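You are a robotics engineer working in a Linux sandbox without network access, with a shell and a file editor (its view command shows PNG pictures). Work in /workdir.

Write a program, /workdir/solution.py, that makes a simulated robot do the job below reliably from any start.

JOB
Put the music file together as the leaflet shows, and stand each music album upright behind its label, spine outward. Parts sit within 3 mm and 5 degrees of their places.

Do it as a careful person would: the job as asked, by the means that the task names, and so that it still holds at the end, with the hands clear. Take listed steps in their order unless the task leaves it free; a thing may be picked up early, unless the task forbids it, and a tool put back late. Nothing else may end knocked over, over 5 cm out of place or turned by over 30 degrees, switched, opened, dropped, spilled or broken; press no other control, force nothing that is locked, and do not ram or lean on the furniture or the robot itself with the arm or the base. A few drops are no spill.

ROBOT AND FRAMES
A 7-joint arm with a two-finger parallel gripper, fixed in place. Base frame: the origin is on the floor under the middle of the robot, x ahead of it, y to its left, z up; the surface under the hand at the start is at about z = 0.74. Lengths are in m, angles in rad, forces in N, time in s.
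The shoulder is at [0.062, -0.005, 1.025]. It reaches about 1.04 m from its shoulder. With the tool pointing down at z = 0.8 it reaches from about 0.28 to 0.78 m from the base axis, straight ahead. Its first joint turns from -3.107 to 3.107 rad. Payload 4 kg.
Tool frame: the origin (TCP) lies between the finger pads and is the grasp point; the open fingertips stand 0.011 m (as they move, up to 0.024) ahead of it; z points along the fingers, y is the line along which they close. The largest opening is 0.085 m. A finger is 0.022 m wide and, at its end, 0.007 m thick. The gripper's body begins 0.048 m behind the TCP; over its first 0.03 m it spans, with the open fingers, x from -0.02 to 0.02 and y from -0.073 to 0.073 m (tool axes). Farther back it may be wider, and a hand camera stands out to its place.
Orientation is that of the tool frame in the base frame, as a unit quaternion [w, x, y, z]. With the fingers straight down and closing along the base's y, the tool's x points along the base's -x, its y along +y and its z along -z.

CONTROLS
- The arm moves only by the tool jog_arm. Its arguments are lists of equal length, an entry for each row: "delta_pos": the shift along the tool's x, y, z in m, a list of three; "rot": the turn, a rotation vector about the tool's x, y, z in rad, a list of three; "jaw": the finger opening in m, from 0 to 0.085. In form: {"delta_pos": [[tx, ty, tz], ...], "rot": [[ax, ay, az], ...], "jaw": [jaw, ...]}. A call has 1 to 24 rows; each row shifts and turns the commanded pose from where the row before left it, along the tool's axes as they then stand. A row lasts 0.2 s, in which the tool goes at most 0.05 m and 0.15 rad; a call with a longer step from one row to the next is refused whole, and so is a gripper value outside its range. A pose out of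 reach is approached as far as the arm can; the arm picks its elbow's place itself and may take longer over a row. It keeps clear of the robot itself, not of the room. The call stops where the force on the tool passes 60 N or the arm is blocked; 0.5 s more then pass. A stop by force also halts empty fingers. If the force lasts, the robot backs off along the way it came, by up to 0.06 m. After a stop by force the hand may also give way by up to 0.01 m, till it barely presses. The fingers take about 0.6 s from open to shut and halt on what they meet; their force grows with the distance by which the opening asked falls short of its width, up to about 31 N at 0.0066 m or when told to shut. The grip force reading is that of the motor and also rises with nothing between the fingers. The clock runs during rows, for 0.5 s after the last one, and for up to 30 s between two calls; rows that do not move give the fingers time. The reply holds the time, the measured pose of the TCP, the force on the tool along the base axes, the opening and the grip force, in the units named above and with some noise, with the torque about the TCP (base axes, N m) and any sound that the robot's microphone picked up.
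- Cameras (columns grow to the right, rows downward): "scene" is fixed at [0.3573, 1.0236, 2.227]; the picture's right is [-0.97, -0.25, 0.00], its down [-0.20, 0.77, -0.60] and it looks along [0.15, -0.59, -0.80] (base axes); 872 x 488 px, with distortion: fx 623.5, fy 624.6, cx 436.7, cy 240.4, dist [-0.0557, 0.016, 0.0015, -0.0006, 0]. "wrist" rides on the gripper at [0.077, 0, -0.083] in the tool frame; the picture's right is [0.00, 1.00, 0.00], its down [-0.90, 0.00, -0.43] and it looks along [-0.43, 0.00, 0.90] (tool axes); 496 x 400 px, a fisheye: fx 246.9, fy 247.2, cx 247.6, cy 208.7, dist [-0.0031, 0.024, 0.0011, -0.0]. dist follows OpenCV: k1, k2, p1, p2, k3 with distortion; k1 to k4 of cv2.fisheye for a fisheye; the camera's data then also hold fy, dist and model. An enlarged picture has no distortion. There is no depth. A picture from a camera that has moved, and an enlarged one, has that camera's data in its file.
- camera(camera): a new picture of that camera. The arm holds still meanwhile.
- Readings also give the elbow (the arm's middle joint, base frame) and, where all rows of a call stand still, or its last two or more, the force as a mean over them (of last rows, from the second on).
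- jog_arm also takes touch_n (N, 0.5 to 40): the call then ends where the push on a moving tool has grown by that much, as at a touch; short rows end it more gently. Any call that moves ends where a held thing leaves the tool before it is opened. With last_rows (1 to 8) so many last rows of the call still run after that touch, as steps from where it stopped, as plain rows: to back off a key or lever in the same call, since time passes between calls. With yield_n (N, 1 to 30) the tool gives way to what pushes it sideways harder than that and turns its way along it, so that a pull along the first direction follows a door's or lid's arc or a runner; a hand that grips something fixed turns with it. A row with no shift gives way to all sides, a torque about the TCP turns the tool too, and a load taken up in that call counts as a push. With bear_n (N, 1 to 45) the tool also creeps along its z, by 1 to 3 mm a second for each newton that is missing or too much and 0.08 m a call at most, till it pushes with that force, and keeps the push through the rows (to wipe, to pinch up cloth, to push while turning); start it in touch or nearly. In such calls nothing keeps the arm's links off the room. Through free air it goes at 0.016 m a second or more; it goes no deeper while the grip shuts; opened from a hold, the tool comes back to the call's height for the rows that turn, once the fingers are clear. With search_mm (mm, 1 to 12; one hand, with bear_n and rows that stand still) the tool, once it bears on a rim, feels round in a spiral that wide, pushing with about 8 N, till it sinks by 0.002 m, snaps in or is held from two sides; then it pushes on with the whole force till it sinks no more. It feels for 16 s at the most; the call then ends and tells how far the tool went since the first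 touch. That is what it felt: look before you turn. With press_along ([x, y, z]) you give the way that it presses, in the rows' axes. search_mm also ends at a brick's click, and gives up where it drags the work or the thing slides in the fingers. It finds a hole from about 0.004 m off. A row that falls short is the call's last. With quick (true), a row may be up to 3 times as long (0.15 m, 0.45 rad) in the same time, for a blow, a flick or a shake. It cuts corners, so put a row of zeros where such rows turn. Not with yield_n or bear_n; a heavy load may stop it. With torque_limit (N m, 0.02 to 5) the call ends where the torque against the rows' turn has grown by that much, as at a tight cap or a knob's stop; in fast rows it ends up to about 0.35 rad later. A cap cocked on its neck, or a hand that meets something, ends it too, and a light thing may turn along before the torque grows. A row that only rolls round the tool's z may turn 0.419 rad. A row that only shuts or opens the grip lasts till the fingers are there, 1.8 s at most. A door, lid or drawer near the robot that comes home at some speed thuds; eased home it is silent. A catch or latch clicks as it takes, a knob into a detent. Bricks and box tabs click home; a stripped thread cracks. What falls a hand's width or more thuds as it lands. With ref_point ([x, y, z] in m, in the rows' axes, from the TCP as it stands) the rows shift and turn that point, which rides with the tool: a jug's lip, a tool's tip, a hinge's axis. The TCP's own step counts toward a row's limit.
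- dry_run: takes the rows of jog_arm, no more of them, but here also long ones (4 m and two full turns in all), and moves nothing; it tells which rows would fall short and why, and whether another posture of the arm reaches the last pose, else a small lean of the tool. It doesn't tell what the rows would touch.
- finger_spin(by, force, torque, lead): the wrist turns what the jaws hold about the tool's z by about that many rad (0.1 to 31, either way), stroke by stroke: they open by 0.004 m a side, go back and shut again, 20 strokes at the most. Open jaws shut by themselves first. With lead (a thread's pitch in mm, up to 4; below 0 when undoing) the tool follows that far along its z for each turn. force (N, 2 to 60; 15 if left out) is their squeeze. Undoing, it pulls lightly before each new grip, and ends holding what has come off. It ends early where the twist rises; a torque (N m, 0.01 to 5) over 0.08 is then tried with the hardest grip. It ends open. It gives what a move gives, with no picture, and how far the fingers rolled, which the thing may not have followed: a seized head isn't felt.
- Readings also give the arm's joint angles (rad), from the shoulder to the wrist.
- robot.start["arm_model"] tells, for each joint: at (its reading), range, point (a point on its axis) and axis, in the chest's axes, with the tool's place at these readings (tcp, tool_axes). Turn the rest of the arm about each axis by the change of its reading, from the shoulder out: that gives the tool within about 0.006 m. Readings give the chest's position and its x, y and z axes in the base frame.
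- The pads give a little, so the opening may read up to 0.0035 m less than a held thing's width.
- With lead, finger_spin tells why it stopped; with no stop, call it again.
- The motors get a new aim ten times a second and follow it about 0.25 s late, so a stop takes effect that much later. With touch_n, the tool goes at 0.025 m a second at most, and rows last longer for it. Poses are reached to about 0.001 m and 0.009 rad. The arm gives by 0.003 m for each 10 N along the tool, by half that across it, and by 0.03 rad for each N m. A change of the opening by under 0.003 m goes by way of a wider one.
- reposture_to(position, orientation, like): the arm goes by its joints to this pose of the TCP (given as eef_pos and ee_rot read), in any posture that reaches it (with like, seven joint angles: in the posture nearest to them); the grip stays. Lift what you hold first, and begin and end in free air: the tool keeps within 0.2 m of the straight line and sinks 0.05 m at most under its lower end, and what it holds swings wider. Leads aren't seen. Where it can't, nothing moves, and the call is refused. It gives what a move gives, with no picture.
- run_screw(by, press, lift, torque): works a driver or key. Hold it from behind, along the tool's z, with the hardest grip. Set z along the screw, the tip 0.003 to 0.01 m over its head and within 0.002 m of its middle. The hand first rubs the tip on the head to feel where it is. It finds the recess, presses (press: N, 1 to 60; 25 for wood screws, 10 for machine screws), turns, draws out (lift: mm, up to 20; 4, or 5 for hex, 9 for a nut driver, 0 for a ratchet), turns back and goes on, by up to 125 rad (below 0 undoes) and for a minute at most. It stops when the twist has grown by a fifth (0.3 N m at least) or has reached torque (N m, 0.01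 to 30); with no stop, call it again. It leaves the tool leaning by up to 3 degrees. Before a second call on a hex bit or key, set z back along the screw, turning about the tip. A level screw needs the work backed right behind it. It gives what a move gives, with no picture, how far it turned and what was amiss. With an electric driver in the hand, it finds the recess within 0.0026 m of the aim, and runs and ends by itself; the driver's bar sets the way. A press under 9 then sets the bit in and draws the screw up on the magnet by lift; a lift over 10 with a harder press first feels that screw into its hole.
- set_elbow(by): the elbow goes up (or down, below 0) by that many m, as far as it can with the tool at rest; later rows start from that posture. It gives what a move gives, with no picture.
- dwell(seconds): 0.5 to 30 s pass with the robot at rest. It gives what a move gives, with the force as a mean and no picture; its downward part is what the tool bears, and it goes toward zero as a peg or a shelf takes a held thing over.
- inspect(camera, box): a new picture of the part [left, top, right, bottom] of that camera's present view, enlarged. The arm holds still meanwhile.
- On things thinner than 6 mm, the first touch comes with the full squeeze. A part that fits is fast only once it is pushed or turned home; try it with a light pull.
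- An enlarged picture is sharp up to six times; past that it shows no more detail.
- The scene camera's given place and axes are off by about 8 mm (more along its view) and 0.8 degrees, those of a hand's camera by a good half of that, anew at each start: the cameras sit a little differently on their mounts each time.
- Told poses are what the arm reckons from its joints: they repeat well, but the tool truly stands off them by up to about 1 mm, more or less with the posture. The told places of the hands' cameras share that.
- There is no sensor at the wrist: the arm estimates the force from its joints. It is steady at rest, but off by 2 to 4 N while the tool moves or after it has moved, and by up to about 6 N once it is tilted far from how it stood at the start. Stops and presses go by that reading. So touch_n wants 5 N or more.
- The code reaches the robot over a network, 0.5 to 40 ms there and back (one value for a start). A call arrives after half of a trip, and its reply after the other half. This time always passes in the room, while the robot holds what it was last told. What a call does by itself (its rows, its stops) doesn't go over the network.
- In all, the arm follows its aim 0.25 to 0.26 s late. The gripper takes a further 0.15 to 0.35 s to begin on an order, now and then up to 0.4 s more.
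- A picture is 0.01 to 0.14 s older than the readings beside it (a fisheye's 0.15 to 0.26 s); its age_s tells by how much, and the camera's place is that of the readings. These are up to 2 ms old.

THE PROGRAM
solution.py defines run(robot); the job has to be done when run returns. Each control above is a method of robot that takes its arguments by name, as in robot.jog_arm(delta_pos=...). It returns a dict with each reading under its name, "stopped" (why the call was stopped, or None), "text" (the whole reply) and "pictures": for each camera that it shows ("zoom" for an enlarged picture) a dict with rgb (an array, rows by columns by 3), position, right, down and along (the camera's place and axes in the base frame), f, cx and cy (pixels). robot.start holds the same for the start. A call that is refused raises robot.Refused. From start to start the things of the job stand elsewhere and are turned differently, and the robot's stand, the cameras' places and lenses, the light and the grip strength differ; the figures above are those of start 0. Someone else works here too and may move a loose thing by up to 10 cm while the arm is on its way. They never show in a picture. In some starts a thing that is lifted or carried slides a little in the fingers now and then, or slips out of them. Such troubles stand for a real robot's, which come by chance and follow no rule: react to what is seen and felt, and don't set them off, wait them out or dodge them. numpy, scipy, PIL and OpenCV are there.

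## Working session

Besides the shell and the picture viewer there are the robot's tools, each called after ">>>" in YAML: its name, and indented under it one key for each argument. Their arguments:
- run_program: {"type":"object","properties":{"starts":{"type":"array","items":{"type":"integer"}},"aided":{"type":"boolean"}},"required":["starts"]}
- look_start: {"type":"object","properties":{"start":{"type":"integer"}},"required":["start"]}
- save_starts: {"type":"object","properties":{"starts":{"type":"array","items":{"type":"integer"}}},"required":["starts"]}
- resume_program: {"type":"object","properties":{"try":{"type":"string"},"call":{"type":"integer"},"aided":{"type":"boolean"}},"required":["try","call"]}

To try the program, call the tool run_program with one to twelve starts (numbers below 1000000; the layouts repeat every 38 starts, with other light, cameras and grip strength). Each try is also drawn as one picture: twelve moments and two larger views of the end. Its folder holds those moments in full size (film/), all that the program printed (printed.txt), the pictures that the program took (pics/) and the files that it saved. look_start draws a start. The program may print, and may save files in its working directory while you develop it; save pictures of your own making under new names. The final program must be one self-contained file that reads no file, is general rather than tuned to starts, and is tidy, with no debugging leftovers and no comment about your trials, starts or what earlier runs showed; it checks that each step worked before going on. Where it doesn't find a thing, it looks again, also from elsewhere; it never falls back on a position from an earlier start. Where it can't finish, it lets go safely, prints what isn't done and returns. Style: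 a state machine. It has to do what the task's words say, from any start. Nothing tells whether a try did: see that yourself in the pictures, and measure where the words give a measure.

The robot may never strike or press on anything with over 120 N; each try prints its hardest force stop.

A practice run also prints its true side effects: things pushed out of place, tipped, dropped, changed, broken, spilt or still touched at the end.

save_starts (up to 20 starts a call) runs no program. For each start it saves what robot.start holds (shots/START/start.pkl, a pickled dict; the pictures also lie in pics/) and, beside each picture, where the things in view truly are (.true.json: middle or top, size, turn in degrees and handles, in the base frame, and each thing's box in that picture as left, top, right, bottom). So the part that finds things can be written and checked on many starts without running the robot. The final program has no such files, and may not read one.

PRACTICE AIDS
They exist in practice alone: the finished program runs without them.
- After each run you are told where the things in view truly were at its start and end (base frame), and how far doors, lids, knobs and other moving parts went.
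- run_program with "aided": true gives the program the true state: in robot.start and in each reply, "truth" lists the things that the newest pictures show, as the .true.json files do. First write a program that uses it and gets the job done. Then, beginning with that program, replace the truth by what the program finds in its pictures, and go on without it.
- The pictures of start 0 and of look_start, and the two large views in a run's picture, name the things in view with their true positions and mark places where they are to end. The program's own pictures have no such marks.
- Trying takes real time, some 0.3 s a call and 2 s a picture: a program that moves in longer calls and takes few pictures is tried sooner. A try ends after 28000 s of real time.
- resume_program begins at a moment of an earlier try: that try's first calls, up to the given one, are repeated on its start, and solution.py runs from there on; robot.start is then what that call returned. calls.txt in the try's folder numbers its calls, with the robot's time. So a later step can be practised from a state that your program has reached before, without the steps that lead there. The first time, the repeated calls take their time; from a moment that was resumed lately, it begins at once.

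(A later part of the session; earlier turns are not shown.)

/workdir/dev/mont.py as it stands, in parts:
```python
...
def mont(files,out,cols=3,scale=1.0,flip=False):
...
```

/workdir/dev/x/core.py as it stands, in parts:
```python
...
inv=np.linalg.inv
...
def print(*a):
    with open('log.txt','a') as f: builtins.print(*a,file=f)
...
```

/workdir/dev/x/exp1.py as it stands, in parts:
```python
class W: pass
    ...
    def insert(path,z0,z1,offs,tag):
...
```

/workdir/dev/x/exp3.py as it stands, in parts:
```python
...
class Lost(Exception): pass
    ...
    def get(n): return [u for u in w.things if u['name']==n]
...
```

View /workdir/pics/m1.png

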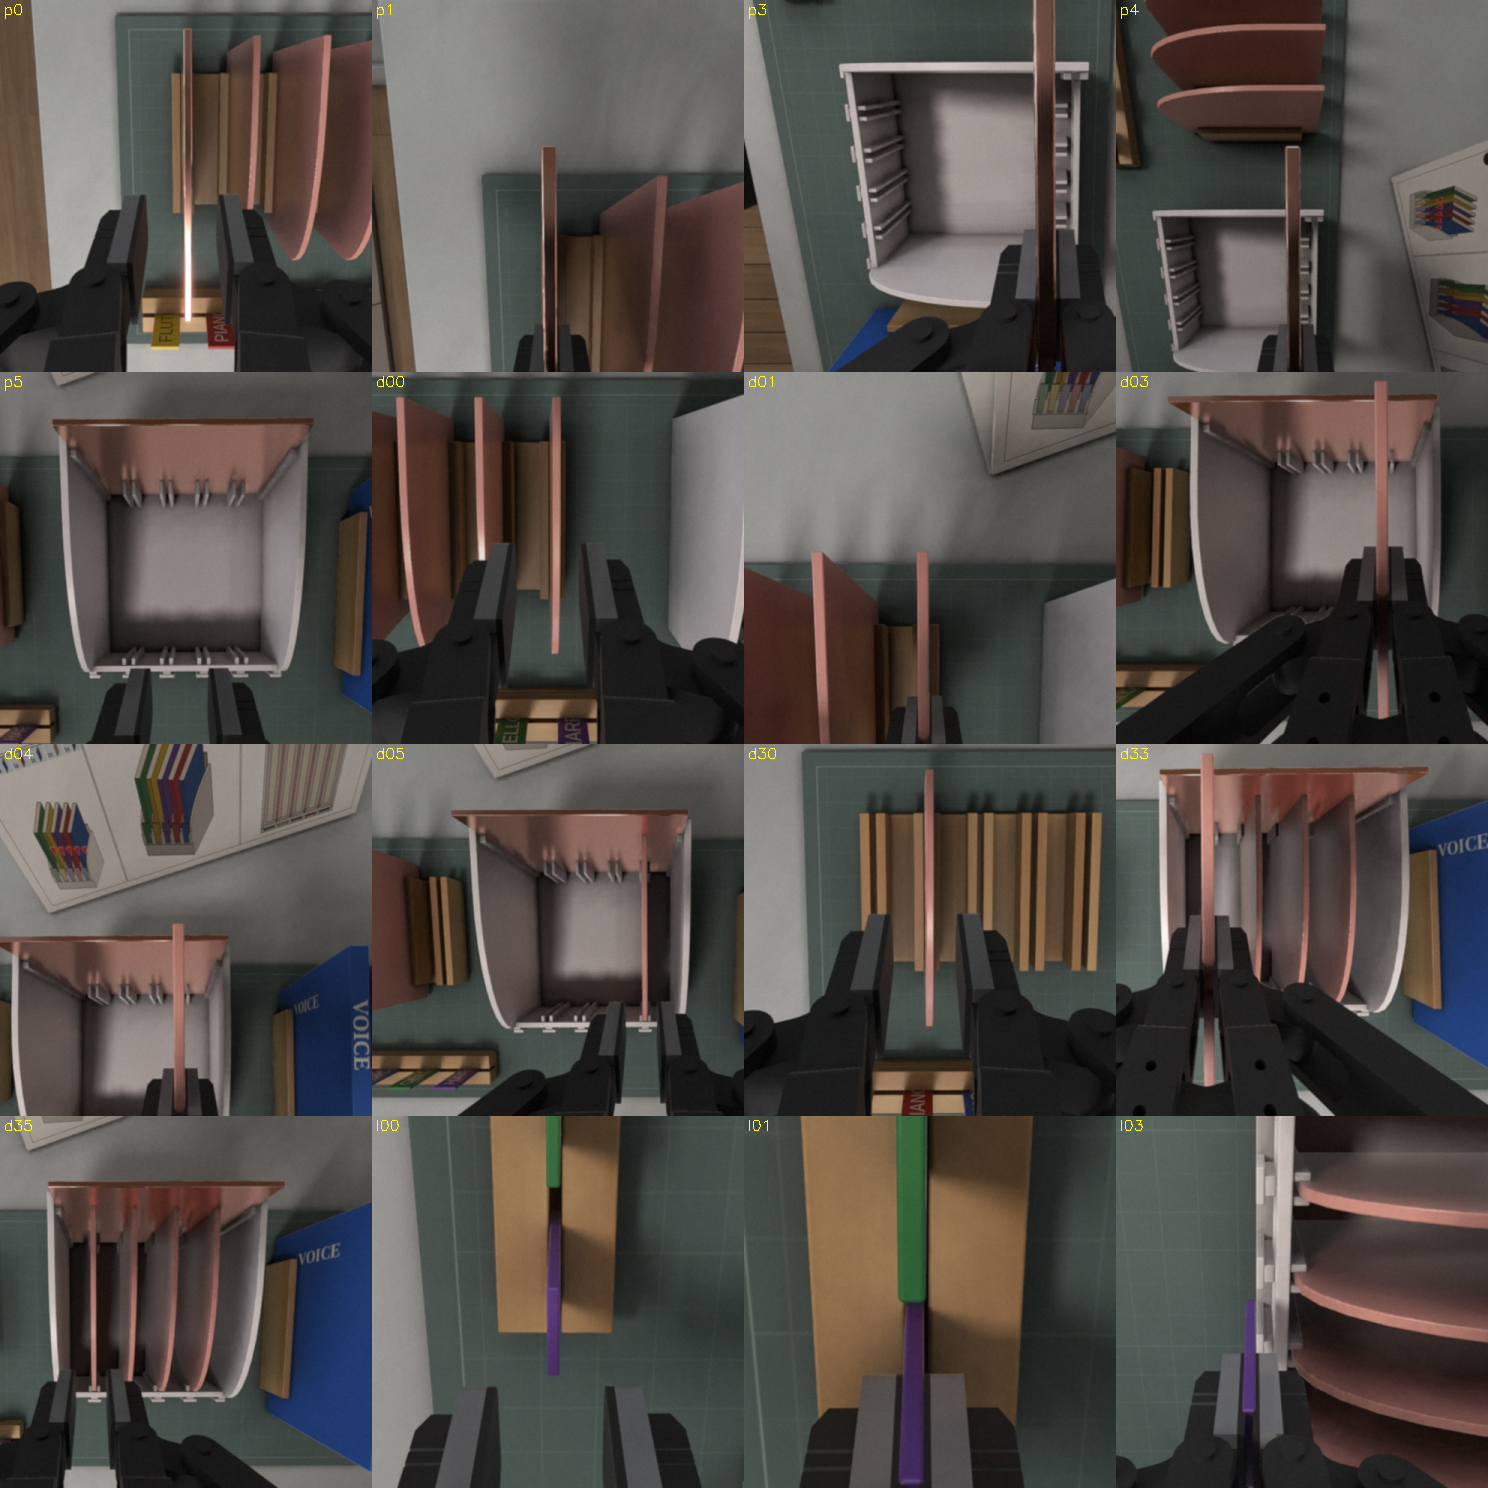

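View /workdir/pics/m2.png

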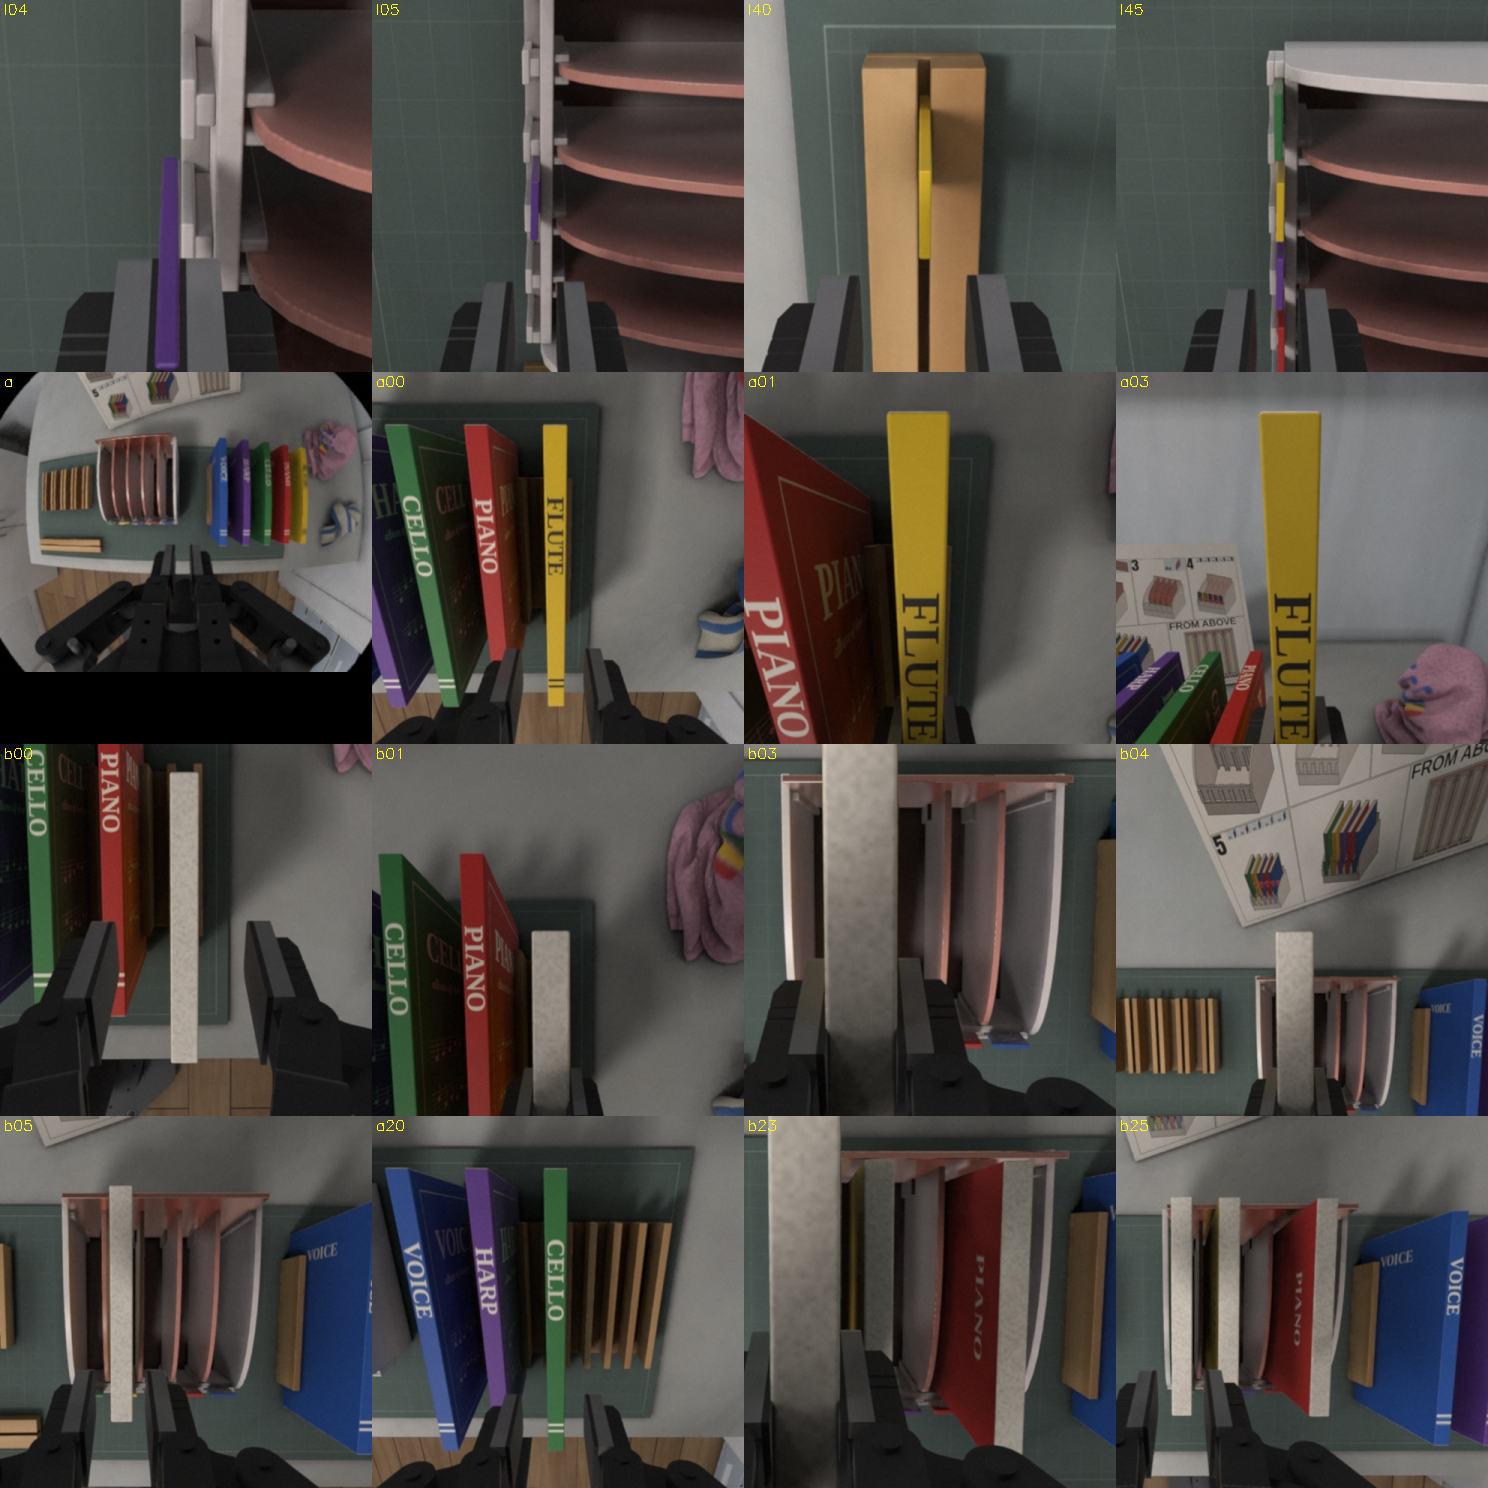

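```bash
cd /workdir; grep -n -E "repo|pitch|over slot|off|to top|STOP|STOOD|grip music" runs/015_start3/log.txt | cut -c1-230 | tail -32; python3 - <<'E'
import pickle,numpy as np
np.set_printoptions(precision=3,suppress=True,linewidth=160)
d=pickle.load(open('shots/0/start.pkl','rb')); print(d.keys()); print(d['arm_model']); print({k:(v if k!='rgb' else v.shape) for k,v in d['pictures']['wrist'].items()})
p=pickle.load(open('runs/015_start3/c0.pkl','rb')); print({k:(v if k!='rgb' else v.shape) for k,v in p['pic'].items()}); print(p['truth'][0])
for s in (0,1,2,3,5,9,14): 
    d=pickle.load(open(f'shots/{s}/start.pkl','rb')); print(s,np.array(d['pictures']['scene']['position']),d['chest position'],d['eef_pos'])
E
```

```text
1:9 repo [ 0.   -0.4   0.4   0.15 -0.15 -0.21] [-0.145, -0.068, -0.126, 1.714, -0.017, 1.145, 0.017] None
52:424 repo [ 0.6  -0.3   0.6  -0.11 -0.04 -0.02] [-0.6, 0.03, -0.117, 1.395, -0.157, 1.408, 0.485] None
53:431.9 grip music album 0.0139 38.8
54:438 pitch [ 560. -257. 1020.] err [ 0.   -0.3   0.9   0.    0.32  0.  ] F [ 2.4  0.2 -4.5] w 0.0139 j [-1.74  1.69 -1.61  2.26 -0.14 -0.53  1.79] r 0.315
55:439 over slot [ 465. -257.  933.] err [-0.5  -0.1   0.1   0.08 -0.   -0.08] F [ 2.7 -1.5 -3.7] w 0.0139 j [-2.08  1.9  -1.38  2.36  0.05 -0.31  1.89] r 0.284
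58:467 off [ 430. -257. 1052.] err [-0.4 -0.4 -0.1  0.  -0.   0. ] F [ 3.9 -1.2 -0.6] w 0.0283 j [-2.15  1.55 -1.62  2.43 -0.11 -0.28  1.63] r 0.260
59:STOOD [0.525, -0.257, 0.858] -90.0 0 [ 525. -257.  753.]
60:470 to top [ 495. -257. 1073.] err [-0.7  -0.6   0.1   0.02 -0.04 -0.11] F [ 0.6  0.1 -2.6] w 0.0283 j [-1.22  0.36 -0.78  1.5   0.09  1.07  0.47] r 0.534
61:476.1 grip music album 0.0139 38.5
65:518.2 grip music album 0.0139 38.9
66:525 pitch [ 560. -257. 1020.] err [-0.3  -0.5   0.   -0.08  0.16 -0.08] F [ 4.9 -0.9 -3.6] w 0.0139 j [-1.69  1.25 -1.2   2.26  0.67 -0.68  0.75] r 0.315
67:526 over slot [ 465. -257.  933.] err [ 0.3  -0.5   0.4  -0.    0.08 -0.16] F [ 4.7 -2.2 -3.3] w 0.0139 j [-1.96  1.51 -1.03  2.36  1.02 -0.61  0.81] r 0.284
70:554 off [ 430. -257. 1052.] err [0.1  0.   0.6  0.16 0.24 0.  ] F [ 2.4 -2.3 -1.5] w 0.0283 j [-2.14  1.21 -1.32  2.43  0.99 -0.48  0.47] r 0.260
71:STOOD [0.526, -0.257, 0.858] -90.0 0 [ 525. -257.  753.]
72:557 to top [ 495. -257. 1073.] err [ 0.   -1.    0.2  -0.13 -0.04  0.09] F [ 1.4 -1.2 -0.4] w 0.0283 j [-1.45  0.58 -1.33  1.49  0.52  1.16  0.14] r 0.534
73:562.5 grip music album 0.0139 38.2
77:600.1 grip music album 0.0139 38.4
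78:607 pitch [ 560. -257. 1020.] err [-0.3  -0.2   0.1  -0.08  0.32 -0.08] F [ 1.4  0.2 -5.4] w 0.0139 j [-1.58  1.05 -0.96  2.26  0.84 -0.87  0.44] r 0.315
79:608 over slot [ 465. -257.  933.] err [-0.2 -1.  -0.1  0.  -0.   0. ] F [ 2.6 -1.3 -5.8] w 0.0139 j [-1.8   1.3  -0.77  2.36  1.19 -0.92  0.56] r 0.284
82:636 off [ 430. -257. 1052.] err [-0.6  0.2  0.2  0.  -0.   0. ] F [ 3.3  1.3 -0.6] w 0.0283 j [-2.01  0.91 -0.96  2.44  1.25 -0.87  0.15] r 0.260
83:STOOD [0.525, -0.258, 0.858] -90.0 0 [ 525. -257.  753.]
84:640 to top [ 495. -257. 1073.] err [-0.2  -0.1   0.   -0.13  0.19  0.09] F [ 2.2 -2.5 -1.4] w 0.0283 j [-0.96  0.29 -0.4   1.51  3.06 -1.07 -2.52] r 0.534
85:644.9 grip music album 0.0139 38.3
89:691 repo [ 0.7  -0.2   0.4  -0.11 -0.17 -0.02] [-0.086, 0.012, 0.414, 1.414, -0.171, 1.405, 0.499] None
90:698.0 grip music album 0.0139 38.7
91:706 pitch [ 560. -257. 1020.] err [ 0.4  -0.1  -0.3  -0.08  0.32 -0.24] F [ 3.3 -1.6 -4.5] w 0.0139 j [-0.93  0.74  0.    2.29 -2.21  1.5   3.06] r 0.315
92:707 over slot [ 464. -257.  933.] err [19.7   0.   46.1   0.08  0.32 -0.24] F [ 2.7 -0.6 -4.2] w 0.0139 j [-0.73  0.96  0.57  2.42 -2.04  2.05  3.06] r 0.284
dict_keys(['stopped', 'text', 't', 'eef_pos', 'ee_rot', 'contact_force', 'moment', 'gripper_width', 'grip_force', 'joint angles', 'elbow', 'chest position', 'chest axes', 'pictures', 'arm_model'])
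{'at': [0.38799, 0.22078, 0.77859, 1.61635, -0.15743, 1.36799, -2.73231], 'range': [[-3.05433, 3.05433], [-2.19911, 2.19911], [-3.05433, 3.05433], [0.03491, 2.53073], [-3.05433, 3.05433], [-2.04204, 2.04204], [-3.05433, 3.05433]], 'point': [[0.06, 0.0, -0.1284], [0.062, -0.005, 0.0], [0.1071, 0.0066, 0.2053], [0.152, 0.0298, 0.4096], [0.3417, -0.0457, 0.3669], [0.4369, -0.0869, 0.3457], [0.4372, -0.0869, 0.1782]], 'axis': [[0.0, 0.0, 1.0], [-0.3784, 0.9256, 0.0], [-0.2027, -0.0829, -0.9757], [0.3649, 0.9183, -0.1538], [-0.8986, 0.3906, 0.2001], [0.3986, 0.9171, -0.0001], [-0.0012, 0.0006, 1.0]], 'slides': [False, False, False, False, False, False, False], 'tcp': [0.4373, -0.087, 0.0362], 'tool_axes': [[-1.0, 0.0008, -0.0012], [0.0008, 1.0, -0.0006], [0.0012, -0.0006, -1.0]]}
{'position': array([ 0.36 , -0.086,  1.144]), 'right': array([ 0.001,  1.   , -0.003]), 'down': array([0.902, 0.   , 0.431]), 'along': array([ 0.431, -0.003, -0.902]), 'f': 246.9, 'cx': 247.6, 'cy': 208.7, 'fy': 247.2, 'dist': array([-0.003,  0.024,  0.001, -0.   ]), 'model': 'fisheye', 'age_s': 0.208, 'rgb': (400, 496, 3)}
{'position': array([0.558, 0.099, 1.141]), 'right': array([ 0.002, -1.   , -0.003]), 'down': array([-0.996, -0.002,  0.091]), 'along': array([-0.091,  0.003, -0.996]), 'f': 578.2, 'cx': 248.1, 'cy': 351.5, 'age_s': 0.175, 'rgb': (496, 496, 3)}
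{'name': 'mirror panel', 'centre': [0.585, 0.438, 0.833], 'size': [0.155, 0.004, 0.16], 'yaw': 0.0, 'tilt': 1, 'foot_top_z': [0.753, 0.913]}
0 [0.357 1.024 2.227] [0.0001, -0.0, 1.0249] [0.4373, -0.087, 1.061]
1 [ 0.381 -0.7    1.5  ] [0.0001, -0.0001, 1.0249] [0.3276, -0.3222, 1.0864]
2 [ 0.107 -0.542  1.479] [0.0001, -0.0002, 1.0247] [0.4312, 0.1622, 1.0875]
3 [-0.02   0.386  1.573] [-0.0001, -0.0001, 1.0248] [0.4477, -0.1029, 1.0453]
5 [ 0.362 -0.037  1.822] [0.0, 0.0, 1.0248] [0.352, -0.2689, 1.1217]
9 [ 0.073 -0.589  1.502] [-0.0001, -0.0001, 1.0248] [0.4601, -0.0072, 1.1123]
14 [ 0.101 -0.638  1.476] [-0.0001, 0.0, 1.0249] [0.4422, -0.1257, 1.1244]
```

```bash
cd /workdir; python3 - <<'E'
import pickle,numpy as np,glob
from scipy.spatial.transform import Rotation as Rot
np.set_printoptions(precision=5,suppress=True,linewidth=160)
p=pickle.load(open('runs/015_start3/c2.pkl','rb')); print({k:(v if k!='rgb' else v.shape) for k,v in p['pic'].items()})
for d in ('015_start3','015_start14','015_start19','014_start5'):
  L=[]
  for f in sorted(glob.glob(f'runs/{d}/*.pkl')):
    p=pickle.load(open(f,'rb')); c=p['pic']
    if c['position'][2]>1.4: continue
    C=np.eye(4); C[:3,:3]=np.array([c['right'],c['down'],c['along']]).T; C[:3,3]=c['position']
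    M=np.linalg.inv(p['pose'])@C; L.append(np.r_[M[:3,3]*1e3,M[:3,2]*1e3,M[0,0]*1e3])
  L=np.array(L); print(d,len(L),L.mean(0),L.std(0))
for s in (0,1,2,3,5,9,14): 
    d=pickle.load(open(f'shots/{s}/start.pkl','rb')); c=d['pictures']['wrist']; print(s,c['rgb'].shape,c['f'],c['cx'],c['cy'],c['dist'],c.get('model'))
print(set((pickle.load(open(f'shots/{s}/start.pkl','rb'))['pictures']['wrist'].get('model'),pickle.load(open(f'shots/{s}/start.pkl','rb'))['pictures']['wrist']['rgb'].shape) for s in range(38)))
E
ls runs/014_start1 | tr '\n' ' '
```

```text
{'position': array([0.5789, 0.1124, 1.0868]), 'right': array([ 0.9402, -0.3406,  0.0009]), 'down': array([-0.3351, -0.9245,  0.1815]), 'along': array([-0.0609, -0.1709, -0.9834]), 'f': 337.5, 'cx': 255.0, 'cy': 317.7, 'age_s': 0.19, 'rgb': (496, 496, 3)}
015_start3 104 [  76.95986    0.28975  -82.87097 -429.9949    -0.1462   902.83132   -0.53604] [0.37874 0.1988  0.15987 0.75823 0.93281 0.36139 0.83818]
015_start14 8 [  76.85599    0.35082  -83.00199 -430.59309    0.05723  902.59444    0.24856] [0.20764 0.16521 0.16955 0.49258 0.83603 0.22606 1.03983]
015_start19 4 [  77.41433   -0.07561  -82.66983 -429.64443   -0.92541  903.03042   -0.15642] [0.26464 0.03789 0.13898 0.32841 0.39828 0.16441 0.38223]
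014_start5 7 [  77.24012   -0.38633  -82.89931 -431.47183    1.05456  902.10744    0.71818] [0.49016 0.28368 0.18025 0.72074 1.30945 0.33735 0.8525 ]
0 (400, 496, 3) 246.9 247.6 208.7 [-0.0031  0.024   0.0011 -0.    ] fisheye
1 (400, 496, 3) 246.9 247.6 208.7 [-0.0031  0.024   0.0011 -0.    ] fisheye
2 (400, 496, 3) 246.9 247.6 208.7 [-0.0031  0.024   0.0011 -0.    ] fisheye
3 (400, 496, 3) 246.9 247.6 208.7 [-0.0031  0.024   0.0011 -0.    ] fisheye
5 (400, 496, 3) 246.9 247.6 208.7 [-0.0031  0.024   0.0011 -0.    ] fisheye
9 (400, 496, 3) 246.9 247.6 208.7 [-0.0031  0.024   0.0011 -0.    ] fisheye
14 (400, 496, 3) 246.9 247.6 208.7 [-0.0031  0.024   0.0011 -0.    ] fisheye
{('fisheye', (400, 496, 3))}
calls.txt d00.pkl d00.png d01.pkl d01.png d02.pkl d02.png d03.pkl d03.png d10.pkl d10.png d11.pkl d11.png d12.pkl d12.png d13.pkl d13.png d20.pkl d20.png d21.pkl d21.png d22.pkl d22.png d23.pkl d23.png d30.pkl d30.png d31.pkl d31.png d32.pkl d32.png d33.pkl d33.png fail.pkl fail.png fails.pkl fails.png file0.pkl file0.png film film.png l00.pkl l00.png l01.pkl l01.png l02.pkl l02.png l10.pkl l10.png l11.pkl l11.png l12.pkl l12.png l20.pkl l20.png l21.pkl l21.png p0.pkl p0.png p1.pkl p1.png p2.pkl p2.png p3.pkl p3.png p4.pkl p4.png p5.pkl p5.png p6.pkl p6.png pics printed.txt solution.py 
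```

```bash
cd /workdir; mkdir -p dev/s; python3 -c "
import pickle; d,cal,off=pickle.load(open('dev/meas.pkl','rb')); print({k:round(float(v),1) for k,v in d.items()})"
cat > dev/s/a_geometry.py <<'E'
"""Put the music file together and stand each album upright behind its label.

Lengths are in mm and angles in degrees, except at the calls to the robot. Poses are 4 x 4
matrices. The hand camera finds everything by fitting edge models to its pictures.
"""
import itertools
from dataclasses import dataclass, field

import cv2
import numpy as np
from scipy.ndimage import map_coordinates
from scipy.spatial.transform import Rotation

inv = np.linalg.inv
norm = np.linalg.norm


# ---------------------------------------------------------------- poses

def frame(axes, origin):
    pose = np.eye(4)
    pose[:3, :3], pose[:3, 3] = axes, origin
    return pose


def shift(x=0.0, y=0.0, z=0.0):
    return frame(np.eye(3), (x, y, z))


def twist(values):
    """The pose given by three shifts and a rotation vector."""
    return frame(cv2.Rodrigues(np.radians(np.array(values[3:6], float)))[0], values[:3])


def untwist(pose):
    return np.r_[pose[:3, 3], Rotation.from_matrix(pose[:3, :3]).as_rotvec(degrees=True)]


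def pitch(angle):
    return twist((0, 0, 0, 0, angle, 0))


def yaw(angle):
    return twist((0, 0, 0, 0, 0, angle))


def heading(pose):
    return np.degrees(np.arctan2(pose[1, 0], pose[0, 0]))


def apply(pose, points):
    return np.asarray(points, float) @ pose[:3, :3].T + pose[:3, 3]


def distance(a, b):
    return norm(a[:3, 3] - b[:3, 3])


def pointing(lean=0.0):
    """Fingers down with the camera on the far side, leaning so that they point ahead."""
    return pitch(-lean) @ np.diag([1.0, -1.0, -1.0, 1.0])


E
cat > dev/s/b_shapes.py <<'E'
# ---------------------------------------------------------------- what the things look like

class Shape:
    """Edge samples of a thing's top faces, the boxes that it fills and where its colour shows.

    The origin is in the middle of the foot. A flat part has its length along x and z up.
    """

    def __init__(self, size, pale=False):
        self.size, self.pale = np.array(size, float), pale
        self.points, self.along, self.inward = (np.zeros((0, 3)) for _ in range(3))
        self.boxes = np.zeros((0, 2, 3))
        self.painted, self.bare = np.zeros((0, 3)), np.zeros((0, 3))

    def edge(self, start, end, inward, count):
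        start, end = np.array(start, float), np.array(end, float)
        steps = (np.arange(count)[:, None] + 1) / (count + 1)
        self.points = np.r_[self.points, start + (end - start) * steps]
        self.along = np.r_[self.along, [(end - start) / norm(end - start)] * count]
        self.inward = np.r_[self.inward, [inward] * count]

    def block(self, xs, ys, top, sides="", foot=0.0, spacing=7.0, least=2):
        """A box; sides names the edges of its top face that show, in capitals the upper ones."""
        (x0, x1), (y0, y1) = sorted(xs), sorted(ys)
        self.boxes = np.r_[self.boxes, [[(x0, y0, foot), (x1, y1, top)]]]
        rims = {"x": ((x0, y0), (x0, y1), (1, 0, 0)), "X": ((x1, y0), (x1, y1), (-1, 0, 0)),
                "y": ((x0, y0), (x1, y0), (0, 1, 0)), "Y": ((x0, y1), (x1, y1), (0, -1, 0))}
        for start, end, inward in (rims[side] for side in sides):
            count = max(least, int(norm(np.subtract(start, end)) / spacing))
            self.edge((*start, top), (*end, top), inward, count)

    def shoulder(self, front, length, low, high, ys):
        """A wall whose top rises from its front end along a quarter of an ellipse."""
        angles = np.linspace(0, np.pi / 2, 15)
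        curve = np.c_[front + length * (1 - np.cos(angles)), low + (high - low) * np.sin(angles)]
        for index, ((x0, z0), (x1, z1)) in enumerate(zip(curve, curve[1:])):
            self.block((x0, x1), ys, z0)
            if index > 2:
                self.edge((x0, min(ys), z0), (x1, min(ys), z1), (0, 1, 0), 1)
                self.edge((x0, max(ys), z0), (x1, max(ys), z1), (0, -1, 0), 1)

    def corners(self):
        low, high = self.boxes[:, 0].min(0), self.boxes[:, 1].max(0)
        return np.array(list(itertools.product(*zip(low, high))))


def slab_shape(length, thickness, height, painted_depth=0.0):
    shape = Shape((length, thickness, height))
    shape.block((-length / 2, length / 2), (-thickness / 2, thickness / 2), height, "xXyY",
                spacing=length / 14, least=4)
    shape.painted = np.array([(x * length, 0, height - depth)
                              for x in (-0.44, -0.3, -0.1, 0.1, 0.3, 0.44)
                              for depth in np.unique([0, painted_depth / 2, painted_depth])])
    shape.bare = np.array([(x, y * thickness, height) for x in (-length / 2 - 6, length / 2 + 6)
                           for y in (-0.3, 0, 0.3)])
    return shape


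def divider_shape():
    shape = Shape((157, 4, 125))
    shape.shoulder(-78.5, 103, 75, 125, (-2, 2))
    shape.block((24.5, 78.5), (-2, 2), 125, "XyY", spacing=9, least=4)
    return shape


def file_shape():
    shape = Shape((180, 166, 141.5), pale=True)
    shape.block((-82.9, -77.9), (-76, 76), 87, "xX")
    shape.block((85.3, 90.3), (-72, 72), 60, "xX")
    for y in DIVIDER_SLOTS:
        for side in (-1, 1):
            shape.block((-77.9, -72), (y + 2.5 * side, y + 5.5 * side), 85, "XyY")
            shape.block((68.3, 80.3), (y + 2.5 * side, y + 5.5 * side), 60, "xyY")
        shape.block((-90, -87.2), (y - 6.2, y + 6.2), 80, "xXyY", foot=48)
    for side in (-1, 1):
        wall = (78 * side, 83 * side)
        shape.shoulder(-83, WALL_A, 87, 141.5, wall)
        shape.block((WALL_A - 83, 90.3), wall, 141.5, "XyY")
        for rail in ((75.3, 80.3), (85.3, 90.3)):
            shape.block(rail, (73 * side, 78 * side), 137, "xX")
    return shape


WALL_A = 113
DIVIDER_SLOTS = (-48, -16, 16, 48)
COMPARTMENTS = (64, 32, 0, -32, -64)
FILE = file_shape()
PANEL = slab_shape(155, 4, 160)
DIVIDER = divider_shape()
LABEL = slab_shape(24, 3, 62, painted_depth=30)
ALBUM_LYING = slab_shape(210, 14, 148)
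ALBUM_STANDING = slab_shape(148, 14, 210)

HUES = {"red": (358, 13), "yellow": (49, 10), "green": (128, 24), "blue": (220, 16),
        "purple": (270, 20)}


E
cat > dev/s/c_vision.py <<'E'
# ---------------------------------------------------------------- seeing

CAMERA_MOUNT = shift(77, 0, -83) @ pitch(-25.5) @ yaw(90)


def crosses(origin, targets, boxes):
    """For each target, whether the way to it from the origin runs through one of the boxes."""
    rays = targets - origin
    rays = np.where(abs(rays) < 1e-9, 1e-9, rays)[:, None]
    first, second = (boxes[:, 0] + 0.2 - origin) / rays, (boxes[:, 1] - 0.2 - origin) / rays
    enter, leave = np.minimum(first, second).max(2), np.maximum(first, second).min(2)
    return ((enter < leave) & (enter < 1) & (leave > 0)).any(1)


class View:
    """A picture of the hand camera. lens holds the error of its mount and focal length."""

    def __init__(self, picture, opening, lens):
        self.image = cv2.GaussianBlur(picture["rgb"].astype(np.float32), (0, 0), 0.7)
        axes = np.array([picture["right"], picture["down"], picture["along"]]).T
        self.told = frame(Rotation.from_matrix(axes).as_matrix(),
                          np.multiply(picture["position"], 1000))
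        self.tool = self.told @ inv(CAMERA_MOUNT)
        self.focal = np.array([picture["f"], picture.get("fy", picture["f"])])
        self.centre = np.array([picture["cx"], picture["cy"]])
        self.fisheye = np.r_[1, picture["dist"]] if picture.get("model") == "fisheye" else None
        self.lens = lens
        half = opening / 2
        self.hand = np.array([[(-13, half - 0.5, -25), (13, half + 14, 26)],
                              [(-13, -half - 14, -25), (13, 0.5 - half, 26)],
                              [(-21, half - 0.5, -45), (21, half + 36, -17)],
                              [(-21, -half - 36, -45), (21, 0.5 - half, -17)],
                              [(-30, -76, -160), (30, 76, -42)]])

    def camera(self, lens=None):
        return self.told @ twist(self.lens if lens is None else lens)

    def project(self, points, lens=None):
        lens = self.lens if lens is None else lens
        local = apply(inv(self.camera(lens)), points)
        if self.fisheye is None:
            scale = 1 / np.maximum(local[..., 2], 1e-3)
        else:
            radius = np.hypot(local[..., 0], local[..., 1]) + 1e-9
            angle = np.arctan2(radius, local[..., 2])
            scale = angle * np.polyval(self.fisheye[::-1], angle ** 2) / radius
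        return self.centre + local[..., :2] * scale[..., None] * self.focal * (1 + lens[6] / 100)

    def contains(self, pixels, margin=4):
        size = np.array(self.image.shape[1::-1])
        return ((pixels > margin) & (pixels < size - 1 - margin)).all(-1)

    def shows(self, points, solids=()):
        """Which points lie in the picture, behind neither the hand nor a (shape, pose) solid."""
        clear = self.contains(self.project(points))
        eye = self.camera()[:3, 3]
        for boxes, pose in [(self.hand, self.tool)] + [(s.boxes, p) for s, p in solids]:
            clear &= ~crosses(apply(inv(pose), eye), apply(inv(pose), points), boxes)
        return clear

    def sample(self, pixels):
        rows_columns = [pixels[..., 1], pixels[..., 0]]
        return np.stack([map_coordinates(self.image[..., channel], rows_columns, order=1,
                                         mode="nearest") for channel in range(3)], -1)


def likeness(rgb, colour):
    """From 0 to 1, how much pixels have the named colour."""
    hsv = cv2.cvtColor(np.float32(rgb).reshape(-1, 1, 3), cv2.COLOR_RGB2HSV)
    hue, saturation, value = np.moveaxis(hsv.reshape(np.shape(rgb)), -1, 0)
    middle, spread = HUES[colour]
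    off = abs((hue - middle + 180) % 360 - 180) / spread
    return (np.clip(3 - 2 * off, 0, 1) * np.clip((saturation - 0.33) / 0.15, 0, 1)
            * np.clip((value - 18) / 14, 0, 1))


class Scan:
    """Scores a shape at every shift within the plane of a pose, for several turns about its z."""

    def __init__(self, shape, pose, views, span, turns, step, colour=None, solids=()):
        self.pose, self.views, self.step, self.colour = pose, views, step, colour
        self.turns, self.layers = turns, {}
        self.span = np.ceil(np.divide(span, step)).astype(int)
        outline = np.r_[shape.points, shape.bare]
        self.rim = np.max([abs(apply(yaw(turn), outline)[:, :2]).max(0) for turn in turns], 0)
        self.rim = (self.rim / step).astype(int) + 2
        shown = np.any([view.shows(apply(pose, shape.points), [(shape, pose), *solids])
                        for view in views], 0) if solids else np.ones(len(shape.points), bool)
        self.scores = np.array([self.score(shape, shown, yaw(turn)) for turn in turns])

    def layer(self, height):
        """The pictures laid onto a plane: edge strength in eight directions, then the colour."""
        height = round(height / self.step / 2) * self.step * 2
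        if height not in self.layers:
            nx, ny = self.span + self.rim
            xs, ys = np.mgrid[-nx:nx + 1, -ny:ny + 1] * self.step
            points = apply(self.pose, np.stack([xs, ys, np.full(xs.shape, height)], -1))
            total, seen = np.zeros((9, *xs.shape), np.float32), np.zeros(xs.shape, np.float32)
            for view in self.views:
                pixels = view.project(points).astype(np.float32)
                shown = view.contains(pixels)
                flat = cv2.remap(view.image, pixels, None, cv2.INTER_LINEAR)
                smooth = cv2.GaussianBlur(flat, (0, 0), 0.7)
                dx, dy = np.gradient(smooth, axis=(0, 1))
                xx, xy, yy = (dx * dx).sum(2), (dx * dy).sum(2), (dy * dy).sum(2)
                steep = [np.sqrt(np.maximum(xx * c * c + 2 * xy * c * s + yy * s * s, 0))
                         for c, s in np.float32([(np.cos(a), np.sin(a))
                                                 for a in np.arange(8) * np.pi / 8])]
                for k in range(8):
                    total[k] += shown * np.maximum(steep[k] - steep[k - 4], 0) / (steep[k] + 8)
                if self.colour:
                    total[8] += shown * likeness(flat, self.colour)
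                seen += shown
            self.layers[height] = total / np.maximum(seen, min(2, len(self.views)))
        return self.layers[height]

    def mean(self, points, channels):
        total = np.zeros(2 * self.span + 1, np.float32)
        for point, channel in zip(points, channels):
            x, y = self.rim + np.round(point[:2] / self.step).astype(int)
            total += self.layer(point[2])[channel, x:x + total.shape[0], y:y + total.shape[1]]
        return total / max(1, len(points))

    def score(self, shape, shown, turn):
        inward = apply(turn, shape.inward[shown])
        directions = np.round(np.arctan2(inward[:, 1], inward[:, 0]) * 8 / np.pi).astype(int) % 8
        score = self.mean(apply(turn, shape.points[shown]), directions)
        if self.colour:
            paint = self.mean(apply(turn, shape.painted), itertools.repeat(8))
            spill = self.mean(apply(turn, shape.bare), itertools.repeat(8))
            score = (score + paint - 0.5 * spill) / 2
        return score

    def best(self, allowed=None):
        """The best (pose, score) among the shifts whose places allowed(points) accepts."""
        nx, ny = self.span
        xs, ys = np.mgrid[-nx:nx + 1, -ny:ny + 1] * self.step
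        scores = self.scores
        if allowed:
            scores = scores * allowed(apply(self.pose, np.stack([xs, ys, 0 * xs], -1)))
        k, i, j = np.unravel_index(scores.argmax(), scores.shape)
        return self.pose @ shift(xs[i, j], ys[i, j]) @ yaw(self.turns[k]), float(scores[k, i, j])


class Matches:
    """The edges that a view shows within some mm of where a shape's edges are expected."""

    def __init__(self, shape, pose, view, radius, solids=()):
        points = apply(pose, shape.points)
        index = np.flatnonzero(view.shows(points, [(shape, pose), *solids]))
        self.view, self.expected = view, len(index)
        pixels = view.project(points[index])
        along = view.project(apply(pose, (shape.points + 0.1 * shape.along)[index])) - pixels
        inward = view.project(apply(pose, (shape.points + 0.1 * shape.inward)[index])) - pixels
        along /= norm(along, axis=1, keepdims=True) + 1e-12
        normal = along[:, ::-1] * (-1, 1)
        normal *= np.where((inward * normal).sum(1) < 0, -1, 1)[:, None]
        self.scale = view.focal[0] / norm(points - view.camera()[:3, 3], axis=1).mean()
        extent = max(1.5, radius * self.scale)
        offsets = np.arange(-extent - 1, extent + 1.01, 0.5)
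        across = pixels[:, None] + normal[:, None] * offsets[:, None]
        profile = np.mean([view.sample(across + k * along[:, None]) for k in (-1.5, 0, 1.5)], 0)
        slope, offsets = profile[:, 2:] - profile[:, :-2], offsets[1:-1]
        slope = slope.mean(2) if shape.pale else norm(slope, axis=2) / np.sqrt(3)
        peak = (slope * np.exp(-0.5 * (offsets / extent) ** 2))[:, 1:-1].argmax(1) + 1
        before, top, after = (slope[np.arange(len(peak)), peak + k] for k in (-1, 0, 1))
        found = (top >= before) & (top >= after) & (top > 2.0)
        offset = offsets[peak] + (before - after) / np.minimum(before - 2 * top + after, -1e-6) / 4
        self.index, self.normal = index[found], normal[found]
        self.points = shape.points[self.index]
        self.pixels = (pixels + normal * offset[:, None])[found]
        self.weight = np.minimum(top[found] / 8, 1)

    def misses(self, pose, lens=None):
        """How far the edges found lie from those of the shape at this pose, in mm."""
        pixels = self.view.project(apply(pose, self.points), lens)
        return ((pixels - self.pixels) * self.normal).sum(1) / self.scale

    def tolerance(self):
        return max(0.2, 0.45 / self.scale)


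def robust_solve(misses, weights, values, sigmas):
    """Gauss-Newton with Cauchy weights, and a prior that draws the values toward zero."""
    values, free = np.array(values, float), np.flatnonzero(sigmas)
    prior = np.diag(1 / np.square(np.array(sigmas, float)[free]))
    for _ in range(5):
        now = misses(values)
        slopes = np.array([(misses(values + 0.01 * unit) - now) / 0.01
                           for unit in np.eye(len(values))[free]])
        weighted = slopes * weights / (1 + (now / 2) ** 2)
        values[free] -= np.linalg.solve(weighted @ slopes.T + prior,
                                        weighted @ now + prior @ values[free])
    return values


def fit(shape, pose, views, sigmas, radii=(1.5, 1.0, 0.7), solids=()):
    """Refine a pose. Also gives the share of the edges in view that are where they should be."""
    values = np.zeros(6)
    for radius in radii:
        sets = [Matches(shape, pose @ twist(values), view, radius, solids) for view in views]

        def misses(values):
            return np.concatenate([m.misses(pose @ twist(values)) / m.tolerance() for m in sets])

        values = robust_solve(misses, np.concatenate([m.weight for m in sets]), values, sigmas)
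    support = (abs(misses(values)) < 2.5).sum() / max(12, sum(m.expected for m in sets))
    return pose @ twist(values), support


def calibrate(views, poses, lens):
    """Find the camera's error from views of the file and its pose in each. Gives the true pose."""
    sigmas = np.r_[4, 4, 4, 0.7, 0.7, 0.7, 0.3, 9, 9, 9, 0, 0, 2, [0.3] * 3 * len(views)]
    values, start = np.r_[lens, np.zeros(len(sigmas) - 7)], poses[0]

    def placed(values):
        return [shift(*play) @ start @ twist(values[7:13]) for play in values[13:].reshape(-1, 3)]

    def misses(values):
        return np.concatenate([m.misses(pose, values[:7]) / m.tolerance()
                               for m, pose in zip(sets, placed(values))])

    for radius in (1.0, 1.0, 0.7):
        sets = [Matches(FILE, pose, view, radius) for view, pose in zip(views, poses)]
        for _ in range(2):
            values = robust_solve(misses, np.concatenate([m.weight for m in sets]) / 4, values, sigmas)
        lens[:], poses = values[:7], placed(values)
    support = (abs(misses(values)) < 2.5).sum() / max(1, sum(m.expected for m in sets))
    return start @ twist(values[7:13]), support


E
cat > dev/t.py <<'E'
import pickle,glob,time,sys,os
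os.chdir('/workdir')
for f in sorted(glob.glob('dev/s/[a-c]_*.py')): exec(compile(open(f).read(),f,'exec'),globals()) if 0 else None
exec(compile(''.join(open(f).read() for f in sorted(glob.glob('dev/s/[a-e]_*.py'))),'sol','exec'),globals())
sys.path.insert(0,'dev'); from mont import mont
np.set_printoptions(precision=2,suppress=True,linewidth=200)
def load(f,lens):
    p=pickle.load(open(f if f.endswith('.pkl') else f+'.pkl','rb')); v=View(p['pic'],p['w']*1e3,lens); v.truth=p['truth']; v.name=f; return v
def tr(v,name): return [t for t in v.truth if t['name']==name]
def overlay(v,items,z=2,solids=()):
    im=cv2.resize(v.image[...,::-1].clip(0,255).astype(np.uint8),None,fx=z,fy=z,interpolation=cv2.INTER_CUBIC)
    for sh,P in items:
        X=apply(P,sh.points); ok=v.shows(X,[(sh,P),*solids])
        for u,o in zip(v.project(X),ok):
            if abs(u).max()<5000: cv2.circle(im,(int(u[0]*z+z/2),int(u[1]*z+z/2)),1,(0,255,255) if o else (255,0,0),-1)
    cv2.putText(im,v.name[-14:],(3,14),0,0.5,(0,255,255),1)
    return im
def pz(P): return np.r_[P[:3,3],heading(P)]
E
cat > dev/t1.py <<'E'
exec(open('/workdir/dev/t.py').read())
for run in ('015_start3','015_start14','015_start19'):
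    lens=np.zeros(7); S=[load(f'runs/{run}/s{k}',lens) for k in range(3)]
    t=time.time(); sc=Scan(FILE,shift(600,0,745),S,(200,300),np.arange(-30,31,3),2.5); F,s=sc.best(); 
    print(run,pz(F),s,sc.best(lambda p:norm(p-F[:3,3],axis=-1)>30)[1],tr(S[0],'music file')[0]['centre'],time.time()-t)
    C=[load(f,lens) for f in sorted(glob.glob(f'runs/{run}/c?.pkl'))]
    if not C: continue
    PS=[]
    for v in C:
        t=time.time(); P,s=Scan(FILE,F,[v],(12,12),np.arange(-3,3.1,1),1.0).best(); P2,sup=fit(FILE,P,[v],(5,5,8,1,1,2),(2.5,1.5,1.0)); PS.append(P2)
        print('  ',pz(P),s,pz(P2),sup,time.time()-t)
    t=time.time(); F,sup=calibrate(C,PS,lens); print(lens,pz(F),sup,time.time()-t)
    for v in C: P,sup=fit(FILE,F,[v],(3,3,1,0,0,1)); print('    ',pz(P)-pz(F),sup)
    pickle.dump((lens,F),open(f'runs/{run}/cal.pk','wb'))
    if run.endswith('t3'): mont([overlay(v,[(FILE,F)]) for v in (C[2],C[3])],'pics/m1.png',2)
E
python3 dev/t1.py
```

```text
{'wi': 78.3, 'wo': 83.2, 'xb': 90.5, 'fw0': -82.8, 'fw1': -78.0, 'fwz': 86.8, 'fr1': -72.0, 'frz': 84.9, 'ri': 2.6, 'ro': 5.4, 'pitch': 32.0, 'bw0': 85.5, 'bwz': 60.1, 'br0': 68.5, 'br1': 80.4, 'brz': 60.1, 'bri': 2.6, 'bro': 5.4, 'ra0': 75.2, 'ra1': 80.1, 'rb0': 85.3, 'rb1': 90.2, 'ry': 73.3, 'rz': 137.2, 'lip0': -89.8, 'lip1': -87.3, 'lipw': 6.4, 'lipz': 79.7, 'stw': 3.4, 'stz': 79.8, 'floor': 11.4, 'ledge': 48.0, 'ri_b': 2.8, 'ro_b': 5.2, 'bri_b': 2.8, 'bro_b': 5.2, 'ra0_b': 75.3, 'ra1_b': 79.3, 'rb0_b': 85.3}
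015_start3 [577.5 100.  745.    0. ] 0.38599342107772827 0.2640915811061859 [0.574, 0.1, 0.818] 0.5214812755584717
   [580.5 100.  745.    0. ] 0.4411115348339081 [578.77 101.88 735.57   0.11] 0.7745098039215687 0.1404736042022705
   [579.5 100.  745.    0. ] 0.38607314229011536 [582.4  100.82 745.23   0.11] 0.36524822695035464 0.11971783638000488
   [575.5 100.  745.    0. ] 0.404745489358902 [571.69 102.36 735.36   0.11] 0.46440677966101696 0.11655712127685547
   [581.5  95.  745.    0. ] 0.42626214027404785 [579.43  96.49 735.55   0.08] 0.7214765100671141 0.1189413070678711
   [578.5 100.  745.    0. ] 0.4091499447822571 [582.06 102.15 737.91   0.21] 0.7712418300653595 0.11812949180603027
[  2.64   4.27 -11.05  -0.08   0.12   0.33  -0.15] [574.93  98.42 747.4   -0.19] 0.650708024275118 0.24497556686401367
     [ 0.21 -0.14 -0.01 -0.03] 0.6209150326797386
     [-0.41 -0.09  0.03 -0.02] 0.6845878136200717
     [-0.03  0.19 -0.36 -0.  ] 0.706081081081081
     [0.18 0.11 0.1  0.  ] 0.6756756756756757
     [0.03 0.   0.12 0.06] 0.673202614379085Traceback (most recent call last):
  File "/workdir/dev/t1.py", line 5, in <module>
    print(run,pz(F),s,sc.best(lambda p:norm(p-F[:3,3],axis=-1)>30)[1],tr(S[0],'music file')[0]['centre'],time.time()-t)
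                                                                      ~~~~~~~~~~~~~~~~~~~~~^^^
IndexError: list index out of range
```

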